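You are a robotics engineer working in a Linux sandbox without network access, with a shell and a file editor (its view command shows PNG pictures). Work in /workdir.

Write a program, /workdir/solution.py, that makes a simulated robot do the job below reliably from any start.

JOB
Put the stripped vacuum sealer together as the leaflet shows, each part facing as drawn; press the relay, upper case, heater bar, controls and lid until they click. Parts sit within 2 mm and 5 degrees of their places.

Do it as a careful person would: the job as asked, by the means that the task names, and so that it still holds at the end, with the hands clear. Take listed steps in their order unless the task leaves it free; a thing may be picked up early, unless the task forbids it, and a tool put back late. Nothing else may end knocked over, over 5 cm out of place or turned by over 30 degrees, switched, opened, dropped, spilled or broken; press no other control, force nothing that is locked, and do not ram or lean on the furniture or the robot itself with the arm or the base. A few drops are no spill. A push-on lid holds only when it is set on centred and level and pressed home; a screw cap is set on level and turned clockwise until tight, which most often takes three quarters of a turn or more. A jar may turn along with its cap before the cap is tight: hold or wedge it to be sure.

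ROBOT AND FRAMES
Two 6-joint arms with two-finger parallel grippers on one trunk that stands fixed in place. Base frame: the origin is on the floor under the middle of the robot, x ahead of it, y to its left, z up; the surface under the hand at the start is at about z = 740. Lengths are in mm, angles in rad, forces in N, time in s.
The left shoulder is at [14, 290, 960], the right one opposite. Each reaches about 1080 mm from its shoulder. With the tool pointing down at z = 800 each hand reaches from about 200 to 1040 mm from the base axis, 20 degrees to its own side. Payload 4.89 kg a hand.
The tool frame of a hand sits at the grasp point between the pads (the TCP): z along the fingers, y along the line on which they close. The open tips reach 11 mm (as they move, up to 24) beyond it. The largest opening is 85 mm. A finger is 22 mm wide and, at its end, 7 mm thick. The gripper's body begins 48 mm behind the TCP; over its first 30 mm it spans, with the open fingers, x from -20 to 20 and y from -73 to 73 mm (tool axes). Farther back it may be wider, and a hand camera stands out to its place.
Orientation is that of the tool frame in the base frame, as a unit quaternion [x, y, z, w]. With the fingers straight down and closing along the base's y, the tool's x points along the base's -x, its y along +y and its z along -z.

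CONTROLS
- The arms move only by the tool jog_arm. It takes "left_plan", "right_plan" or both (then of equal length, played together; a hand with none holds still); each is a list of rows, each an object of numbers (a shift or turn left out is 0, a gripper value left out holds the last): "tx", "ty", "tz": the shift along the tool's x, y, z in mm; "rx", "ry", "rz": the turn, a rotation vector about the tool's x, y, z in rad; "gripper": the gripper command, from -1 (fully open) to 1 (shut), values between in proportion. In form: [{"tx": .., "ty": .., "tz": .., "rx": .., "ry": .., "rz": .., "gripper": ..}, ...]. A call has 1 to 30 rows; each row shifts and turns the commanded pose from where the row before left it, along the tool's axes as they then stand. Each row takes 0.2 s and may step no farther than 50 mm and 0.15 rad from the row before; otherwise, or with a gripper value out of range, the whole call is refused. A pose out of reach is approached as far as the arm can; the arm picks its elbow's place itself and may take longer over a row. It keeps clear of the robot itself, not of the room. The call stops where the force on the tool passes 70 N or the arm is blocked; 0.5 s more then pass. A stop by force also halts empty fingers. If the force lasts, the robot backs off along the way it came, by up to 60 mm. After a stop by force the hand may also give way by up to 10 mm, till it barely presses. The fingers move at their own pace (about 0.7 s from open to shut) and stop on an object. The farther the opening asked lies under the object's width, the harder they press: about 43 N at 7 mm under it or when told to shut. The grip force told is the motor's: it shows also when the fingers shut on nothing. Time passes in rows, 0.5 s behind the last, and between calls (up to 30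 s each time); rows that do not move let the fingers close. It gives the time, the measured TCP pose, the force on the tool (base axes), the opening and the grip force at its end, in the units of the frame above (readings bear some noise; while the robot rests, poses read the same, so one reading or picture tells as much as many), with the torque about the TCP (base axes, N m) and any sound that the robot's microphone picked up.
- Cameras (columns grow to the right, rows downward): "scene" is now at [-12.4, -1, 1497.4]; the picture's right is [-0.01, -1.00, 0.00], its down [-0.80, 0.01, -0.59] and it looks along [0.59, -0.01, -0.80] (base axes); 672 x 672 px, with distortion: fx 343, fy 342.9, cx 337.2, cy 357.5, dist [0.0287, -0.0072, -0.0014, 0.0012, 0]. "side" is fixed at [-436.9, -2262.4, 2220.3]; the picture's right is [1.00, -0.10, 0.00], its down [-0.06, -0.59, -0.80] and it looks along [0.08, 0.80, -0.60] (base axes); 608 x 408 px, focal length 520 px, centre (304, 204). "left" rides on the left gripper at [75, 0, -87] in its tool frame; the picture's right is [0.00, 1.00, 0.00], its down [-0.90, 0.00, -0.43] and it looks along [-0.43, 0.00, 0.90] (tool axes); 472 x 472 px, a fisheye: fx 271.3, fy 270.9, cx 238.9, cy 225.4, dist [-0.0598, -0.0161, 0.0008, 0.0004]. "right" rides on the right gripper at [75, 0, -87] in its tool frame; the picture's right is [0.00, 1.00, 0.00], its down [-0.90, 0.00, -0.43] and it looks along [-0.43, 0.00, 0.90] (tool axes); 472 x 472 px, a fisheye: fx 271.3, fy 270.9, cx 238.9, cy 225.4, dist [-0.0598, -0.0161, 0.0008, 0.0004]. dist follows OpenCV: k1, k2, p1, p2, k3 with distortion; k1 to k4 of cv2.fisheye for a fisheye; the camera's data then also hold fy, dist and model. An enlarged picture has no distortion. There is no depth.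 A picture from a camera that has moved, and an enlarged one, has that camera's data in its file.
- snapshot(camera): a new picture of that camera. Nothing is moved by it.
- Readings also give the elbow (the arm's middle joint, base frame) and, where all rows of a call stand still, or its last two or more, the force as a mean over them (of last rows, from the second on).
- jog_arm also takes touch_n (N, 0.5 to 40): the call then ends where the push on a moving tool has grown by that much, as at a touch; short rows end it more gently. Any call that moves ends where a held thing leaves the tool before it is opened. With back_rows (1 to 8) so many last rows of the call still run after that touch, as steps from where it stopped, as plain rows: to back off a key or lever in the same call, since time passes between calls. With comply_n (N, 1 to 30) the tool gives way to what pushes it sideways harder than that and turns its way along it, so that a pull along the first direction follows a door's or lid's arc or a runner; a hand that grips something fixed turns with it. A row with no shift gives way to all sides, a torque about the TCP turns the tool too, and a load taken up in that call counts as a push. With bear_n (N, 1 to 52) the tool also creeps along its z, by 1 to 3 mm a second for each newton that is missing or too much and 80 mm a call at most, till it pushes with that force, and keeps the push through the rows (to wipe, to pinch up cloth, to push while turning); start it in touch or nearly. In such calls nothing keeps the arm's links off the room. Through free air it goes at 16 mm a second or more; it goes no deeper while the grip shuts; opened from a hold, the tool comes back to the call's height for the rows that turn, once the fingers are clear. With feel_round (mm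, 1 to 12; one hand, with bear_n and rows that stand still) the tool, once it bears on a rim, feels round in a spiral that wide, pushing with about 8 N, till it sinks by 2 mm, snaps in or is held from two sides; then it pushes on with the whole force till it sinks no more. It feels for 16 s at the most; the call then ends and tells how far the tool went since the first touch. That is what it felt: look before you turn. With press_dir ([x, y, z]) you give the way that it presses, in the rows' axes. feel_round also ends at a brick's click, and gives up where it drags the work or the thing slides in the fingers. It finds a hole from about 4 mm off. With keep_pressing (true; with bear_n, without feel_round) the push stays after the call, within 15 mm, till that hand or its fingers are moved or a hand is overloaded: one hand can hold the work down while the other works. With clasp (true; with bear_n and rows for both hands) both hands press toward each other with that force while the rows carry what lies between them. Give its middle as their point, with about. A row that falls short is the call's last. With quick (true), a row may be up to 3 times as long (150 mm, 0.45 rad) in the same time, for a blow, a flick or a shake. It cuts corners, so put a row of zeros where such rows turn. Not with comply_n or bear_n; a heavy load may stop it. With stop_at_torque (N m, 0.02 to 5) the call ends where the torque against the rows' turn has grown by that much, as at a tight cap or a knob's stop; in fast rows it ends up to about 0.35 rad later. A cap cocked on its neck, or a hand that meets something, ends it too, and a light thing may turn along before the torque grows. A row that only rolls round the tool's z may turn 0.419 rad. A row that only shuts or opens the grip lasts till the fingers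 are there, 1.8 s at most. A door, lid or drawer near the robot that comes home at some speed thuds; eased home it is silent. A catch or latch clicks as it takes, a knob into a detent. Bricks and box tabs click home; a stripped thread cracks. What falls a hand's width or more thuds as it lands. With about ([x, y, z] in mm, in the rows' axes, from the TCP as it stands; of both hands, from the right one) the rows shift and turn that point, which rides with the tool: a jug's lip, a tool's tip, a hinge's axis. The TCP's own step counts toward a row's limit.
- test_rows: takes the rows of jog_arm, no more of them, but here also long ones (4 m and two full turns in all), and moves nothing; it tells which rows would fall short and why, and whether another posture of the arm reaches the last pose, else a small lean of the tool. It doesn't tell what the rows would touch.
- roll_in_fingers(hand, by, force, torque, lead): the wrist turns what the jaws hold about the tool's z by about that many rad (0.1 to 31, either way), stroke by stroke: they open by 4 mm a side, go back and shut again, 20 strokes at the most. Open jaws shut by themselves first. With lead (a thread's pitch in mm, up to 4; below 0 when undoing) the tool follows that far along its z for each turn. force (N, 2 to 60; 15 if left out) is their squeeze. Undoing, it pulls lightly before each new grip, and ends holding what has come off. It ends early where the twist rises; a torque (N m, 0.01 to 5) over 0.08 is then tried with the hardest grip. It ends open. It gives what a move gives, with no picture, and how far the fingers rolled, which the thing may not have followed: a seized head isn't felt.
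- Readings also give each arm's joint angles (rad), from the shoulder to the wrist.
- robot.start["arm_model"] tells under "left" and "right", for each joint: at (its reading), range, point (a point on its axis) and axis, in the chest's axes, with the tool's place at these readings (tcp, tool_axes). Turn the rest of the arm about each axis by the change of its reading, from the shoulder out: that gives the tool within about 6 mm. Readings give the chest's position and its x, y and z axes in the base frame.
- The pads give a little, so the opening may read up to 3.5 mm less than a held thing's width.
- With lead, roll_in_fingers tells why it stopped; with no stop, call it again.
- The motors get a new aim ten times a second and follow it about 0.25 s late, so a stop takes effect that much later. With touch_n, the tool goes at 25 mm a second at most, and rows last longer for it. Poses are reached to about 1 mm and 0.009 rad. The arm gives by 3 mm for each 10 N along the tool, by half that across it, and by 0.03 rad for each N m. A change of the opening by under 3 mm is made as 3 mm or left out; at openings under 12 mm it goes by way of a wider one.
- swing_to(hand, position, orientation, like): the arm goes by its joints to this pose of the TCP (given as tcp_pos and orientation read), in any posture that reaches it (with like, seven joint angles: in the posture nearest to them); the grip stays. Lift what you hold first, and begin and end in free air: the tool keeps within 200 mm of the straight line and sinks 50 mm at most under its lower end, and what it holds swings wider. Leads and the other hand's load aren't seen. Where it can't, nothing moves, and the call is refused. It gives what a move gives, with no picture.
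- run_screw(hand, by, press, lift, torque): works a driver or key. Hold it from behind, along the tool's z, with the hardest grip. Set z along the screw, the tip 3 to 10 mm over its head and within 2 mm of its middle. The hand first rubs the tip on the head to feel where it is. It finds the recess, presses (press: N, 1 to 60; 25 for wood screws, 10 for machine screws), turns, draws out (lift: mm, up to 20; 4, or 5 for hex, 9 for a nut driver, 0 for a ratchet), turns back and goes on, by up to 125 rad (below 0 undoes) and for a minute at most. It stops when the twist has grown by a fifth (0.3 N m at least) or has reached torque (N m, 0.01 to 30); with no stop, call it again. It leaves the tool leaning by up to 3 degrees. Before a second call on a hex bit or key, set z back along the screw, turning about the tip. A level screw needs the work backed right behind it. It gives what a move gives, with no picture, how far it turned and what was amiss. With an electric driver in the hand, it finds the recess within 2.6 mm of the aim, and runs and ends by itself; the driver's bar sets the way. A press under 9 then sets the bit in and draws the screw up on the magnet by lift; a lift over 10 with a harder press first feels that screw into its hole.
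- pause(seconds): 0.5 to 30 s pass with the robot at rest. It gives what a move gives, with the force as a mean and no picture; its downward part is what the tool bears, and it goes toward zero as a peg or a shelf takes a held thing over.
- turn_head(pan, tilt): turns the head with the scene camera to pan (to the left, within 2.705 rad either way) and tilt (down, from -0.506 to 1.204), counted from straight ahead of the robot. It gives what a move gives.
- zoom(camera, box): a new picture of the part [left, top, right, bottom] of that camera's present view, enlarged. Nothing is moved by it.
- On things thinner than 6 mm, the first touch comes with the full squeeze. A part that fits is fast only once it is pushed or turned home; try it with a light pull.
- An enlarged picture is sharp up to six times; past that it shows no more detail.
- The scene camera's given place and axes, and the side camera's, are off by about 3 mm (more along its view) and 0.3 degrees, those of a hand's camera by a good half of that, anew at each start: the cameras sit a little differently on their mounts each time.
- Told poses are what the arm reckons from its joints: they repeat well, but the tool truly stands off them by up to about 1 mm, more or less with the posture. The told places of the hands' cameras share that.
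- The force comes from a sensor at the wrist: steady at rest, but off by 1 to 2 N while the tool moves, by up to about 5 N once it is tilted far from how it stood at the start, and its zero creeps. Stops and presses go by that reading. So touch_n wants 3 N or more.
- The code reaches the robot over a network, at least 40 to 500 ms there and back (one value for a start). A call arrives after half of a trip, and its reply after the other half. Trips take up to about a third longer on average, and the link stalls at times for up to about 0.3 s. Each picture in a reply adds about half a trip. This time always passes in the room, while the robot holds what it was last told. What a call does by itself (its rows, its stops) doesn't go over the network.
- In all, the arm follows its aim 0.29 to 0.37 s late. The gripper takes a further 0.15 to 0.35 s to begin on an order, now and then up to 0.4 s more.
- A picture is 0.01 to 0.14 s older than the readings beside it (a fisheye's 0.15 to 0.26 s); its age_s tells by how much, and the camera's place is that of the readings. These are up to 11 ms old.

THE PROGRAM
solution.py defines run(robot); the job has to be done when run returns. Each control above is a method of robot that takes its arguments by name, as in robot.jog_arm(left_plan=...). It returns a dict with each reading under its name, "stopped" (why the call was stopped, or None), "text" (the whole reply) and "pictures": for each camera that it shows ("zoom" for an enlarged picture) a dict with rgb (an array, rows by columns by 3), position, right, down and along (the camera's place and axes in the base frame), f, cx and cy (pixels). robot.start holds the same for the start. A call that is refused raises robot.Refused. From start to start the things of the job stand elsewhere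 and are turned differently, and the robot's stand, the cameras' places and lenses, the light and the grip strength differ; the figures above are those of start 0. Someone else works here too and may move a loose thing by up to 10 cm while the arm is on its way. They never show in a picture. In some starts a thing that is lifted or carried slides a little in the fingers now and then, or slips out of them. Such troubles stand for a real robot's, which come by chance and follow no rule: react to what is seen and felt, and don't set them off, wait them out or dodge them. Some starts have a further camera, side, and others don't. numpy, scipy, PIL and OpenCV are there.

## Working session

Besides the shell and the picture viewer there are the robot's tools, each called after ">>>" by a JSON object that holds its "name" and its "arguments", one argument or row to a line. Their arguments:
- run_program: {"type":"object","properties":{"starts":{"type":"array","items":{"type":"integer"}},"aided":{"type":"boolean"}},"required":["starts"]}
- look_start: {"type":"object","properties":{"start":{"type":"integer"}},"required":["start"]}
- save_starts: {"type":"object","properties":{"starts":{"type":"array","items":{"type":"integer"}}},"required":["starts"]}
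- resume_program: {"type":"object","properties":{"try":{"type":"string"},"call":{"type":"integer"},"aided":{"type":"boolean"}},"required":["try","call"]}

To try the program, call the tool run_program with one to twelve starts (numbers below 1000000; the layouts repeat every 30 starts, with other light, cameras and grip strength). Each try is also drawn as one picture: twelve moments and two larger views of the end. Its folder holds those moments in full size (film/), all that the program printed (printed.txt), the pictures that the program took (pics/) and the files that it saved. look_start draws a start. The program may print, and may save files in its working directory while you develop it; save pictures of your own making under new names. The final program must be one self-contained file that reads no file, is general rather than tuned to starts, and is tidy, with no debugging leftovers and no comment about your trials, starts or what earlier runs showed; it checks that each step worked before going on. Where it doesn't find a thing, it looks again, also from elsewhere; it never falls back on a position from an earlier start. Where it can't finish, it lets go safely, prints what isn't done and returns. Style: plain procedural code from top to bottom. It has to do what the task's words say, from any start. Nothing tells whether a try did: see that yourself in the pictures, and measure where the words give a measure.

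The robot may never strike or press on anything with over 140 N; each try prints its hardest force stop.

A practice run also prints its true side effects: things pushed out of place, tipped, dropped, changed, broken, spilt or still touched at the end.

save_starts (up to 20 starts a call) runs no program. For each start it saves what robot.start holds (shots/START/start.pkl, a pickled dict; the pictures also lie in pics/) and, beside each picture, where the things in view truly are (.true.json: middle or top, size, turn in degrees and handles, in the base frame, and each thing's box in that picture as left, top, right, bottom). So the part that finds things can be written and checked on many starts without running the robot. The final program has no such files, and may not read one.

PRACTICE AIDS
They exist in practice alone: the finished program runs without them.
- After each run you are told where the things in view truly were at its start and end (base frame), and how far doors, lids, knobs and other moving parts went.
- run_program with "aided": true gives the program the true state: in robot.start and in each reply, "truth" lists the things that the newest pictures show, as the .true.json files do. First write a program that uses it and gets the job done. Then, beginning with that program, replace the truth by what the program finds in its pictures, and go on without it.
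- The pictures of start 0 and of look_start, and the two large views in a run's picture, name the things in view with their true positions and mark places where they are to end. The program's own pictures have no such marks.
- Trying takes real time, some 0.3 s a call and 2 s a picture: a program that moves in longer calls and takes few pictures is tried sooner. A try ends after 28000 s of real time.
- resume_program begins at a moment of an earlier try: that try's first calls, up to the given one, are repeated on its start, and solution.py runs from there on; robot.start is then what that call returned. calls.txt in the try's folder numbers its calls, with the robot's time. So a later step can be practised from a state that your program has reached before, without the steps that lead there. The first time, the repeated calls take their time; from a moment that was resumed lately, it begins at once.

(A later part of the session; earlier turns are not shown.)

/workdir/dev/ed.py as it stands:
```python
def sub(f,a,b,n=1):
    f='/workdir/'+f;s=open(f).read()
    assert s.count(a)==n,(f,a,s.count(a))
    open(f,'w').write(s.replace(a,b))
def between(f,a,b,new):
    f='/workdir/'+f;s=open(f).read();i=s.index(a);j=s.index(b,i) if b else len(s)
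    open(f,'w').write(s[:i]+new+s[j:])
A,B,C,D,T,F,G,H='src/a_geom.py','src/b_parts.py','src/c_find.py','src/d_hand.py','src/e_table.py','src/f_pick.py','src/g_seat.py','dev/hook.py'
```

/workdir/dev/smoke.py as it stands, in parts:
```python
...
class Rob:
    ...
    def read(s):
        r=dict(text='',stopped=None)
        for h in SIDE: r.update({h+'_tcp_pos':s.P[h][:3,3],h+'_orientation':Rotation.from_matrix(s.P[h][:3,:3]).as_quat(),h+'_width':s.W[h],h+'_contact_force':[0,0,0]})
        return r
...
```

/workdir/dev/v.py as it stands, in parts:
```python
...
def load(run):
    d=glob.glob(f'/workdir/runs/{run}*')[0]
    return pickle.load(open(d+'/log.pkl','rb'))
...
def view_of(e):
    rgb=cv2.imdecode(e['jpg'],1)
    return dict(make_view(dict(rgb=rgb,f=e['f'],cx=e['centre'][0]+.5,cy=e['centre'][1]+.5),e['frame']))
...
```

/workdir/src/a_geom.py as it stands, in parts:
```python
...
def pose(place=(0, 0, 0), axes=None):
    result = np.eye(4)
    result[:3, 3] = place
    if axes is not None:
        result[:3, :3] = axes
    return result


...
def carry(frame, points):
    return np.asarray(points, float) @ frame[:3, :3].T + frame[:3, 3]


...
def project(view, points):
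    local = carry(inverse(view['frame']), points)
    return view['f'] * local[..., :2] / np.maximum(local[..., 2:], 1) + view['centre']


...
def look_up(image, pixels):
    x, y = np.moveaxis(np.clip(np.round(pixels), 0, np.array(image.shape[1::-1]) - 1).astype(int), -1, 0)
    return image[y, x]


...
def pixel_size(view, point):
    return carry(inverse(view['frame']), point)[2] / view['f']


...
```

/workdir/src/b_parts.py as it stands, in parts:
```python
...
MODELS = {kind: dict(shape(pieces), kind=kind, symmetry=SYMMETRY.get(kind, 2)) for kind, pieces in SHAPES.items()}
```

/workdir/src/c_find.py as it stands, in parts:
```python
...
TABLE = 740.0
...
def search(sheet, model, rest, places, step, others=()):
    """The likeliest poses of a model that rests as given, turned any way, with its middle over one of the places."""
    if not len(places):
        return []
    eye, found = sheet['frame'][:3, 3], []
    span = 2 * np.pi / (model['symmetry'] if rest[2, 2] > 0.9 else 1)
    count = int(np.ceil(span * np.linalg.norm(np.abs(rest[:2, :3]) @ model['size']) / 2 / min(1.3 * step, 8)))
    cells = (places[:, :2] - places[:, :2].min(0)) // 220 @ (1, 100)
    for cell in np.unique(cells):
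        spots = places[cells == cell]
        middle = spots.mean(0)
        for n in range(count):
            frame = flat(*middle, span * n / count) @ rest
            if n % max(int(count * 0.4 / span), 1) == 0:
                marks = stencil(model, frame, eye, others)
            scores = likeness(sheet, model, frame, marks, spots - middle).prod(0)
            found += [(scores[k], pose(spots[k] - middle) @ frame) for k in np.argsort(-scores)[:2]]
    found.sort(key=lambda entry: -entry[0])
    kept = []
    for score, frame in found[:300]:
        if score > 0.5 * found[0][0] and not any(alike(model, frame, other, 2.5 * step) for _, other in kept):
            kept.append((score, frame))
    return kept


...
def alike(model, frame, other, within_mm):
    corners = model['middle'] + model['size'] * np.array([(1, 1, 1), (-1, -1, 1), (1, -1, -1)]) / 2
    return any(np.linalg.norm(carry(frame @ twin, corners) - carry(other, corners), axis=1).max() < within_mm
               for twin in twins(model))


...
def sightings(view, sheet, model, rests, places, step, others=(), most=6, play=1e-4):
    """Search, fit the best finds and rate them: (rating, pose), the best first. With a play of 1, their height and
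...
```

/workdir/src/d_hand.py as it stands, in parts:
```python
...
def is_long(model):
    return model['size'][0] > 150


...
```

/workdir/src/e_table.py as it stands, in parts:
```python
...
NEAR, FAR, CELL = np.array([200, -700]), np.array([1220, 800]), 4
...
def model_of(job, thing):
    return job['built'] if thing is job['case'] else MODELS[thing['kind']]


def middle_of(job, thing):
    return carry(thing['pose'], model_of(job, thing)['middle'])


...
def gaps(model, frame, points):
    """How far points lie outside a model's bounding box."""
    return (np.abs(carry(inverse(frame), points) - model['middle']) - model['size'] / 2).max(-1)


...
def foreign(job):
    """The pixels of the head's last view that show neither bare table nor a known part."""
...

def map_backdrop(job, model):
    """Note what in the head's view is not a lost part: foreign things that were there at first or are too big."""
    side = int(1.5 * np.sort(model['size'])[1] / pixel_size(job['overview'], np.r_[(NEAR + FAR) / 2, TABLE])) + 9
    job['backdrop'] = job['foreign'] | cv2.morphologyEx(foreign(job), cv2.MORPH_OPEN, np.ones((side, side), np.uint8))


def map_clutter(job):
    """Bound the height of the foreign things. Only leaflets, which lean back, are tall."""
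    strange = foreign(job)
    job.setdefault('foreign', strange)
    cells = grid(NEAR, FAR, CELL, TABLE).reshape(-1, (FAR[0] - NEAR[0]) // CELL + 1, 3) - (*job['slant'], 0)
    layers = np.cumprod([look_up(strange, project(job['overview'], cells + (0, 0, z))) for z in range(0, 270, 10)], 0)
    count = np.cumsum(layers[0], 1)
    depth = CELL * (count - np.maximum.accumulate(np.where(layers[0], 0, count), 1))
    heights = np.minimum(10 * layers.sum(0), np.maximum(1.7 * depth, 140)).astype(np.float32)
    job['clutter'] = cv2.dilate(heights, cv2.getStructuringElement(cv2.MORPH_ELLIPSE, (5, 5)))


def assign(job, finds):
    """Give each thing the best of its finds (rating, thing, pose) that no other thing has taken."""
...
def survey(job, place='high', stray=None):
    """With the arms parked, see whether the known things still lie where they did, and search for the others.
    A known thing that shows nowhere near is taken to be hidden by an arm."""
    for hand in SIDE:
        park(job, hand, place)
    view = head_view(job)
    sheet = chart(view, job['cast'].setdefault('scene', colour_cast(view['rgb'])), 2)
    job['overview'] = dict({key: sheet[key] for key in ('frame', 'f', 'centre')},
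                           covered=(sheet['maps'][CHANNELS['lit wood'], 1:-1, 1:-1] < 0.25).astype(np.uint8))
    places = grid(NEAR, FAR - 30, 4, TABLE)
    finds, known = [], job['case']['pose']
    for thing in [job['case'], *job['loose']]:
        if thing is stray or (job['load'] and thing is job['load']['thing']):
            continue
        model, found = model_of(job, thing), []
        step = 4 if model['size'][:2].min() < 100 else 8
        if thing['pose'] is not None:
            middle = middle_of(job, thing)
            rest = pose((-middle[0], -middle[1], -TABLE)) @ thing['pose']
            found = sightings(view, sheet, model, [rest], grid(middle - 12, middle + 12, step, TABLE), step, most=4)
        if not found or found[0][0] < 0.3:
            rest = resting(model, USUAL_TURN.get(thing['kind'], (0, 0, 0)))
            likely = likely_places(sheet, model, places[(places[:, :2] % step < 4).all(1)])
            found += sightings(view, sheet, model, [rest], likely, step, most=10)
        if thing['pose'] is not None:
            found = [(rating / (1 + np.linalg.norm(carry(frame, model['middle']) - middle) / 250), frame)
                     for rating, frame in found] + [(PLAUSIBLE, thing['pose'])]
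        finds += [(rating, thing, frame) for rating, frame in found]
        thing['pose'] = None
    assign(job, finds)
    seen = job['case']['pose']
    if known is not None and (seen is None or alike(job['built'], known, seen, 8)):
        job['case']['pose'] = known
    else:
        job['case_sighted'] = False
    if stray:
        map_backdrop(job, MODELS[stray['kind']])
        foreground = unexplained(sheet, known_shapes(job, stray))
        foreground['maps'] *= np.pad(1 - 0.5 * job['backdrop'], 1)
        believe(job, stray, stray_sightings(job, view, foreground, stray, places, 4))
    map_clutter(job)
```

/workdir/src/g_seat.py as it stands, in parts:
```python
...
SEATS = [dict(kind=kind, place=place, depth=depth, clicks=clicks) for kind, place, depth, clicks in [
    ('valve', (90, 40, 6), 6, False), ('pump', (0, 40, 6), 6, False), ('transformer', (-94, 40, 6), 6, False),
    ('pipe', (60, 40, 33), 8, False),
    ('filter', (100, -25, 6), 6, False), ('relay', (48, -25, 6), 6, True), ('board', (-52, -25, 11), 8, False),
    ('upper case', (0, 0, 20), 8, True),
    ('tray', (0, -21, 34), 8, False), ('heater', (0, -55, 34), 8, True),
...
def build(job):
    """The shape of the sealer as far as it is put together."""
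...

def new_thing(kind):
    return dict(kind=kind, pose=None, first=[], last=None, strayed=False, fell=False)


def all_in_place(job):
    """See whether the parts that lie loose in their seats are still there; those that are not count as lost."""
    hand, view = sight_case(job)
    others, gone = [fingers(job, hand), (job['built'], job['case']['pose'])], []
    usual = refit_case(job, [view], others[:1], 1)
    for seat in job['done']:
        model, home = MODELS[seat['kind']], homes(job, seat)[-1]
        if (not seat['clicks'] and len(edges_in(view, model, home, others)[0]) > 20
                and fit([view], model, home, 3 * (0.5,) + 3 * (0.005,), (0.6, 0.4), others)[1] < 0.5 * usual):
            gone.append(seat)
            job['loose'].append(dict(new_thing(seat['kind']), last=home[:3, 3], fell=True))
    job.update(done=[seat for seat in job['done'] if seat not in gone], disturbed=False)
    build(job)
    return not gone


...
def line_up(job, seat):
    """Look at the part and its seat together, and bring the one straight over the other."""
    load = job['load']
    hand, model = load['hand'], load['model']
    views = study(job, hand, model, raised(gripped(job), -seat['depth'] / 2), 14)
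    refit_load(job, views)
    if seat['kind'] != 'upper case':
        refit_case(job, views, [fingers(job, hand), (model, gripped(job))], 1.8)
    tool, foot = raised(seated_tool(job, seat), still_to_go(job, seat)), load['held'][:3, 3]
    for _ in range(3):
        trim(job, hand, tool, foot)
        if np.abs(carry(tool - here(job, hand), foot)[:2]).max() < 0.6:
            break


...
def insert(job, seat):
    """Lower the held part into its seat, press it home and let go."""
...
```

View /workdir/pics/m.png

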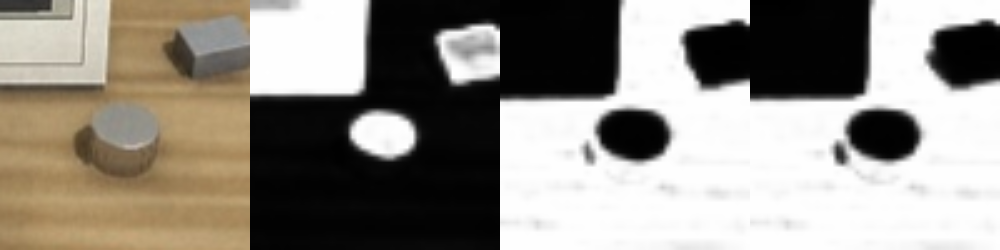

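```bash
cd /workdir/dev; cat > /tmp/e1.py <<'EOF'
from ed import *
sub(C,"""            found += [(scores[k], pose(spots[k] - middle) @ frame) for k in np.argsort(-scores)[:2]]
""","""            for _ in range(3):
                best = scores.argmax()
                found.append((scores[best], pose(spots[best] - middle) @ frame))
                scores[np.abs(spots - spots[best]).max(1) < 2.5 * step] = 0
""")
EOF
python3 -c "import sys;sys.path.insert(0,'.');exec(open('/tmp/e1.py').read())"
cat > sv.py <<'EOF'
# re-run the first survey offline on logged starts
from v import *
import lib, re
from multiprocessing import Pool
def one(d):
    V=pickle.load(open(d+'/log.pkl','rb'))['views']
    e=[e for e in V if 'things' in e]
    if not e or e[0]['done'] or e[0]['id']!=4: return None
    e=e[0]; view=view_of(e); got={}
    lib.head_view=lambda job:view; lib.park=lambda *a:None
    def asg(job,finds):
        got['f']=finds; assign(job,finds)
    lib.assign=asg
    job=dict(cast={},slant=np.zeros(2),done=[],load=None,case=new_thing('lower case'),loose=[new_thing(s['kind']) for s in SEATS])
    build(job); t=time.time(); survey(job); t=time.time()-t
    out=[];things=[job['case'],*job['loose']]
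    for th in things:
        if th['pose'] is None: out.append(th['kind']+' NONE'); continue
        m=model_of(job,th)
        if not any(k==th['kind'] and alike(m,th['pose'],f,14) or k==th['kind'] and m['size'][0]<25 and np.linalg.norm(carry(f-th['pose'],m['middle']))<8 for k,f in e['things']): out.append('%s DIFF %s'%(th['kind'],middle_of(job,th).round()))
        own=[r for r,o,f in got['f'] if o is th and f is th['pose']][0]
        rival=[(r,carry(f,m['middle'])) for r,o,f in got['f'] if o is th and all(gaps(model_of(job,x),x['pose'],carry(f,m['middle']))>3 for x in things if x['pose'] is not None)]
        r2=max([r for r,_ in rival],default=0)
        if own<0.33 or r2>0.7*own: out.append('%s %.2f/%.2f'%(th['kind'],own,r2))
    return d[-11:]+' %.0fs '%t+'; '.join(out)
if __name__=='__main__':
    ds=[d for d in sorted(glob.glob('/workdir/runs/0*')) if d[14:17]>='035' and os.path.exists(d+'/log.pkl')]
    with Pool(os.cpu_count()) as p:
        for r in p.imap(one,ds):
            if r: print(r,flush=True)
EOF
nproc; timeout 560 python3 sv.py
```

```text
2
035_start10 80s transformer 0.32/0.00
035_start11 80s 
035_start12 82s knob 0.48/0.35
035_start13 80s knob 0.44/0.33
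035_start14 93s knob 0.48/0.34
035_start15 97s 
038_start16 83s 
038_start17 66s valve 0.26/0.22; knob 0.37/0.30
038_start18 95s knob 0.46/0.36
038_start19 93s 
039_start17 78s knob 0.43/0.33
039_start18 97s 
```

```bash
cd /workdir/dev; cat > /tmp/e1.py <<'EOF'
from ed import *
between(T,"def map_backdrop(job, model):","def map_clutter(job):",'''def too_big(job, model, strange):
    """Those of the foreign pixels that show things too big to be this part."""
    side = int(1.5 * np.sort(model['size'])[1] / pixel_size(job['overview'], np.r_[(NEAR + FAR) / 2, TABLE])) + 9
    return cv2.morphologyEx(strange, cv2.MORPH_OPEN, np.ones((side, side), np.uint8))


def map_backdrop(job, thing):
    """Note what in the head's view is not a lost part: foreign things that are too big or were there at first.
    A part that was never held may itself have been taken for foreign."""
    job['backdrop'] = too_big(job, MODELS[thing['kind']], foreign(job))
    if thing['handled'] or job['searches'] < 3:
        job['backdrop'] |= job['foreign']


''')
sub(T,"map_backdrop(job, MODELS[stray['kind']])","map_backdrop(job, stray)")
sub(T,"    finds, known = [], job['case']['pose']\n","    finds, known, strange = [], job['case']['pose'], foreign(job)\n")
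sub(T,"""            found += sightings(view, sheet, model, [rest], likely, step, most=10)
""","""            doubt = 0.4 * too_big(job, model, strange) * (not is_long(model))
            found += [(rating * (1 - look_up(doubt, project(sheet, frame[:3, 3]))), frame)
                      for rating, frame in sightings(view, sheet, model, [rest], likely, step, most=10)]
""")
sub(G,"def new_thing(kind):\n    return dict(kind=kind, pose=None, first=[], last=None, strayed=False, fell=False)","def new_thing(kind):\n    return dict(kind=kind, pose=None, first=[], last=None, strayed=False, fell=False, handled=False)")
sub(G,"last=home[:3, 3], fell=True))","last=home[:3, 3], fell=True, handled=True))")
sub(F,"""    thing['pose'] = None
    if unsure:""","""    thing.update(pose=None, handled=True)
    if unsure:""")
EOF
python3 -c "import sys;sys.path.insert(0,'.');exec(open('/tmp/e1.py').read())"; (python3 sv.py > /tmp/sv.txt 2>&1 &) ; sleep 570; cat /tmp/sv.txt
```

```text
035_start10 83s transformer 0.32/0.00
035_start11 86s 
035_start12 84s 
035_start13 82s 
035_start14 101s 
035_start15 103s 
038_start16 87s 
038_start17 70s valve DIFF [ 757. -456.  757.]; valve 0.22/0.18; knob 0.37/0.30
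038_start18 103s 
038_start19 101s 
039_start17 79s 
039_start18 97s 
```

```bash
sleep 575; tail -n +13 /tmp/sv.txt
```

```text
040_start20 90s 
040_start21 91s display 0.32/0.27
040_start22 80s 
040_start23 102s 
040_start24 90s 
043_start25 93s heater DIFF [492. 187. 746.]; display 0.28/0.16
043_start26 93s 
043_start27 90s 
043_start28 97s catch 0.52/0.41
043_start29 91s 
044_start30 96s 
044_start31 90s heater 0.40/0.28
```

```bash
while pgrep -f sv.py >/dev/null; do sleep 5; done; tail -n +25 /tmp/sv.txt
```

```text
044_start32 93s 
044_start33 93s 
044_start34 96s 
044_start35 95s heater 0.39/0.28
044_start36 98s 
044_start37 92s 
045_start38 88s knob DIFF [ 865. -185.  747.]
045_start39 92s 
045_start40 91s 
```

```bash
cd /workdir; ls; ls src dev; wc -l src/*.py; diff -r src src_044
```

```text
__pycache__
dev
pics
runs
shots
solution.py
src
src_016
src_044
start0
dev:
a1.py
a2.py
a3.py
a4.py
b1.py
b2.py
b3.py
ba.py
build.sh
c1.py
c2.py
c3.py
c4.py
d1.py
d2.py
d3.py
d4.py
d5.py
d6.py
drop.py
dropbuild.sh
e1.py
e2.py
e3.py
e4.py
e5.py
e6.py
ed.py
f1.py
f2.py
f3.py
f4.py
hook.py
lib.py
m1.py
m10.py
m11.py
m12.py
m2.py
m3.pkl
m3.py
m4.py
m5.py
m6.py
m7.py
m8.py
m9.py
mont.py
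p1.py
q.py
r1.py
rect.py
res.py
s.py
sd.sh
smoke.py
sq.sh
sv.py
t1.py
tuck.sh
upto.py
v.py
w.py
w2.py
w3.py
w4.py
w5.py
x1.py
x2.py
xlib.py

src:
a_geom.py
b_parts.py
c_find.py
d_hand.py
e_table.py
f_pick.py
g_seat.py
   327 src/a_geom.py
   108 src/b_parts.py
   253 src/c_find.py
   237 src/d_hand.py
   315 src/e_table.py
   436 src/f_pick.py
   320 src/g_seat.py
  1996 total
diff -r src/a_geom.py src_044/a_geom.py
37a38,41
> def wrap(angle):
>     return (angle + np.pi) % (2 * np.pi) - np.pi
> 
> 
51c55
<     walls = unit(np.cross(after[:-1] - rings[:-1] + after[1:] - rings[1:], rings[1:] - rings[:-1]))
---
>     sides = unit(np.cross(after[:-1] - rings[:-1] + after[1:] - rings[1:], rings[1:] - rings[:-1]))
54c58
<     layers = np.concatenate([-caps, walls, caps])
---
>     layers = np.concatenate([-caps, sides, caps])
56c60
<     upward = np.concatenate([rings[:-1], rings[1:], np.roll(walls, 1, 1), walls], -1).reshape(-1, 12)
---
>     upward = np.concatenate([rings[:-1], rings[1:], np.roll(sides, 1, 1), sides], -1).reshape(-1, 12)
59c63
<     normals = np.vstack([walls.reshape(-1, 3), -axis, axis])
---
>     normals = np.vstack([sides.reshape(-1, 3), -axis, axis])
197,198c201,202
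<     where = pixels.astype(np.float32).reshape(len(pixels), -1, 2)
<     found = cv2.remap(image, where, None, cv2.INTER_LINEAR, borderMode=cv2.BORDER_REPLICATE)
---
>     grid = pixels.astype(np.float32).reshape(len(pixels), -1, 2)
>     found = cv2.remap(image, grid, None, cv2.INTER_LINEAR, borderMode=cv2.BORDER_REPLICATE)
226,229c230,233
<     before, own, after = slope[:, :-2], slope[:, 1:-1], slope[:, 2:]
<     peak = (own >= before) & (own > after)
<     offset = np.arange(-reach, reach + 1) + 0.5 * (after - before) / np.maximum(2 * own - before - after, 1e-6)
<     return np.where(peak, own ** 2 / (own ** 2 + view['grain'] ** 2), 0), np.where(peak, offset, 0)
---
>     before, here, after = slope[:, :-2], slope[:, 1:-1], slope[:, 2:]
>     peak = (here >= before) & (here > after)
>     offset = np.arange(-reach, reach + 1) + 0.5 * (after - before) / np.maximum(2 * here - before - after, 1e-6)
>     return np.where(peak, here ** 2 / (here ** 2 + view['grain'] ** 2), 0), np.where(peak, offset, 0)
285c289
<             offsets, support = match(view, pixels, normals, blur)
---
>             offsets, trust = match(view, pixels, normals, blur)
287c291
<             weight = support * model['weight'][seen] / blur ** 2
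---
>             weight = trust * model['weight'][seen] / blur ** 2
290c294
<             merits.append(support)
---
>             merits.append(trust)
diff -r src/b_parts.py src_044/b_parts.py
66c66
< def key_top(colour):
---
> def key(colour):
100,102c100,102
<     'green key': key_top('green'),
<     'orange key': key_top('orange'),
<     'blue key': key_top('blue'),
---
>     'green key': key('green'),
>     'orange key': key('orange'),
>     'blue key': key('blue'),
diff -r src/c_find.py src_044/c_find.py
77,78c77
<         outline = cv2.convexHull(project(sheet, corners).astype(np.int32) + 1)
<         cv2.fillConvexPoly(expected, outline, CHANNELS.get(colour, 0))
---
>         cv2.fillConvexPoly(expected, cv2.convexHull(project(sheet, corners).astype(np.int32) + 1), CHANNELS.get(colour, 0))
148,151c147
<             for _ in range(3):
<                 best = scores.argmax()
<                 found.append((scores[best], pose(spots[best] - middle) @ frame))
<                 scores[np.abs(spots - spots[best]).max(1) < 2.5 * step] = 0
---
>             found += [(scores[k], pose(spots[k] - middle) @ frame) for k in np.argsort(-scores)[:2]]
204c200
<     """Seen from straight above, how much more is cut off a block's corners at one end than at the other."""
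---
>     """Seen from straight above, how many more millimetres are cut off a block's corners at one end than at the other."""
219,221c215,216
<     """A plain block fills the same room in several poses; only its foot is chamfered. Gives the pose in the view."""
<     poses = [frame @ nudge(np.eye(4), model['middle'], np.r_[0, 0, 0, turn.as_rotvec()])
<              for turn in Rotation.create_group('O')
---
>     """A plain block fills the same room in several poses; only its foot is chamfered. Gives the pose that the view shows."""
>     poses = [frame @ nudge(np.eye(4), model['middle'], np.r_[0, 0, 0, turn.as_rotvec()]) for turn in Rotation.create_group('O')
diff -r src/d_hand.py src_044/d_hand.py
67,68c67,68
<     bearing = np.arctan2(out[1], out[0]) + SIDE[hand] * np.arcsin(133.3 / max(np.linalg.norm(out), 134))
<     across = np.array([-np.sin(bearing), np.cos(bearing), 0])
---
>     heading = np.arctan2(out[1], out[0]) + SIDE[hand] * np.arcsin(133.3 / max(np.linalg.norm(out), 134))
>     across = np.array([-np.sin(heading), np.cos(heading), 0])
82,83c82,83
<     first, last = (np.r_[frame[:3, 3], yaw_and_tilt(frame),
<                          spin_of(inverse(tool_pose(0, *yaw_and_tilt(frame))) @ frame)] for frame in (start, end))
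---
>     first, last = (np.r_[frame[:3, 3], yaw_and_tilt(frame), spin_of(inverse(tool_pose(0, *yaw_and_tilt(frame))) @ frame)]
>                    for frame in (start, end))
86,87c86
<     angle = np.hypot(*change[3:5]) + np.linalg.norm(change[5:])
<     count = int(max(np.linalg.norm(change[:3]) / pace, angle / turn)) + 1
---
>     count = int(max(np.linalg.norm(change[:3]) / pace, (np.hypot(*change[3:5]) + np.linalg.norm(change[5:])) / turn)) + 1
120c119
< def finger_gap(job, hand):
---
> def width(job, hand):
224c223
<     return hand_model(finger_gap(job, hand)), here(job, hand)
---
>     return hand_model(width(job, hand)), here(job, hand)
diff -r src/e_table.py src_044/e_table.py
172,173c172
<         last = path[-1]
<         part_way = pose((*(0.6 * last[:2, 3] + 0.4 * end[:2, 3]), max(last[2, 3], over[2, 3])), last[:3, :3])
---
>         part_way = pose((*(0.6 * path[-1][:2, 3] + 0.4 * end[:2, 3]), max(path[-1][2, 3], over[2, 3])), path[-1][:3, :3])
200,201c199
<     corners = [(x, y, TABLE) for x in (NEAR[0], FAR[0]) for y in (NEAR[1], FAR[1])]
<     pixels = lens_pixels(lens, camera_frame(lens), corners)
---
>     pixels = lens_pixels(lens, camera_frame(lens), [(x, y, TABLE) for x in (NEAR[0], FAR[0]) for y in (NEAR[1], FAR[1])])
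219,220c217,218
< def too_big(job, model, strange):
<     """Those of the foreign pixels that show things too big to be this part."""
---
> def map_backdrop(job, model):
>     """Note what in the head's view is not a lost part: foreign things that were there at first, or are too big for it."""
222,230c220
<     return cv2.morphologyEx(strange, cv2.MORPH_OPEN, np.ones((side, side), np.uint8))
< 
< 
< def map_backdrop(job, thing):
<     """Note what in the head's view is not a lost part: foreign things that are too big or were there at first.
<     A part that was never held may itself have been taken for foreign."""
<     job['backdrop'] = too_big(job, MODELS[thing['kind']], foreign(job))
<     if thing['handled'] or job['searches'] < 3:
<         job['backdrop'] |= job['foreign']
---
>     job['backdrop'] = job['foreign'] | cv2.morphologyEx(foreign(job), cv2.MORPH_OPEN, np.ones((side, side), np.uint8))
250,251c240,241
<         taken = any(min(gaps(model_of(job, other), other['pose'], middle),
<                         gaps(model, frame, middle_of(job, other))) < 3 for other in placed_things(job))
---
>         taken = any(min(gaps(model_of(job, other), other['pose'], middle), gaps(model, frame, middle_of(job, other))) < 3
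>                     for other in placed_things(job))
257c247
<     """How much a find of a lost part counts: less on the backdrop, where it was sought in vain, or far away."""
---
>     """How much a find of a lost part counts: less on the backdrop, where it was sought in vain, and far from its last place."""
283c273
<     finds, known, strange = [], job['case']['pose'], foreign(job)
---
>     finds, known = [], job['case']['pose']
296,298c286
<             doubt = 0.4 * too_big(job, model, strange) * (not is_long(model))
<             found += [(rating * (1 - look_up(doubt, project(sheet, frame[:3, 3]))), frame)
<                       for rating, frame in sightings(view, sheet, model, [rest], likely, step, most=10)]
---
>             found += sightings(view, sheet, model, [rest], likely, step, most=10)
311c299
<         map_backdrop(job, stray)
---
>         map_backdrop(job, MODELS[stray['kind']])
diff -r src/f_pick.py src_044/f_pick.py
165,166c165
<     under = (true_gaps(model, frame, carry(place, other['points'])).min() for other, place in known)
<     return max(-gap, min(gap, *under))
---
>     return max(-gap, min(gap, *(true_gaps(model, frame, carry(place, other['points'])).min() for other, place in known)))
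172,173c171
<     marks = stencil(model, frame, sheet['frame'][:3, 3], others)
<     colours = likeness(sheet, model, frame, marks, np.zeros((1, 3)))[1, 0]
---
>     colours = likeness(sheet, model, frame, stencil(model, frame, sheet['frame'][:3, 3], others), np.zeros((1, 3)))[1, 0]
198,199c196
<     distinct = [frame for n, frame in enumerate(frames)
<                 if not any(alike(model, frame, other, 4) for other in frames[:n])]
---
>     distinct = [frame for n, frame in enumerate(frames) if not any(alike(model, frame, other, 4) for other in frames[:n])]
316c313
<     if not -4.8 - 8 * unsure < finger_gap(job, hand) - span < 2.5 + 8 * unsure or finger_gap(job, hand) < 5:
---
>     if not -4.8 - 8 * unsure < width(job, hand) - span < 2.5 + 8 * unsure or width(job, hand) < 5:
318c315
<     model = shape(gasket(finger_gap(job, hand) / 36)) if thing['kind'] == 'gasket' else MODELS[thing['kind']]
---
>     model = shape(gasket(width(job, hand) / 36)) if thing['kind'] == 'gasket' else MODELS[thing['kind']]
322d318
<     others = [fingers(job, hand), (job['built'], job['case']['pose'])]
324,325c320,321
<                           (3 + 3 * unsure, 0.8, 8 * unsure, 0, 0.3 * unsure, 0.012), others,
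<                           spin((0, 0, yaw_and_tilt(tool)[0])))
---
>                           (3 + 3 * unsure, 0.8, 8 * unsure, 0, 0.3 * unsure, 0.012),
>                           [fingers(job, hand), (job['built'], job['case']['pose'])], spin((0, 0, yaw_and_tilt(tool)[0])))
328,329c324,325
<     job['load'] = dict(plan, thing=thing, model=model, held=inverse(tool) @ frame, width=finger_gap(job, hand))
<     thing.update(pose=None, handled=True)
---
>     job['load'] = dict(plan, thing=thing, model=model, held=inverse(tool) @ frame, width=width(job, hand))
>     thing['pose'] = None
diff -r src/g_seat.py src_044/g_seat.py
52c52
<     return dict(kind=kind, pose=None, first=[], last=None, strayed=False, fell=False, handled=False)
---
>     return dict(kind=kind, pose=None, first=[], last=None, strayed=False, fell=False)
63c63
<                 and fit([view], model, home, 3 * (0.5,) + 3 * (0.005,), (0.6, 0.4), others)[1] < 0.5 * usual):
---
>                 and fit([view], model, home, (0.5, 0.5, 0.5, 0.005, 0.005, 0.005), (0.6, 0.4), others)[1] < 0.5 * usual):
65c65
<             job['loose'].append(dict(new_thing(seat['kind']), last=home[:3, 3], fell=True, handled=True))
---
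>             job['loose'].append(dict(new_thing(seat['kind']), last=home[:3, 3], fell=True))
120c120
<     """Carry the held part over the case, make sure that the case is there, and lower the part to near its seat."""
---
>     """Carry the held part over the case, make sure that the case is there, and lower the part to just above its seat."""
141,142c141,142
<     """For a long part without lead-in: dip one end into the recess, feel for its sides, slide to its end and lower
<     the rest. If the recess's end does not push back, feel more widely."""
---
>     """For a long part without lead-in: dip one end into the recess, feel for its sides, slide to its end and lower the rest.
>     If the recess's end does not push back, feel more widely."""
228c228
<     if job['load'] and finger_gap(job, job['load']['hand']) < job['load']['width'] - 1.5:
---
>     if job['load'] and width(job, job['load']['hand']) < job['load']['width'] - 1.5:
316,317c316,317
<     except Exception as trouble:
<         print(f'Giving up: {trouble}')
---
>     except (Hitch, robot.Refused) as hitch:
>         print(hitch)
```

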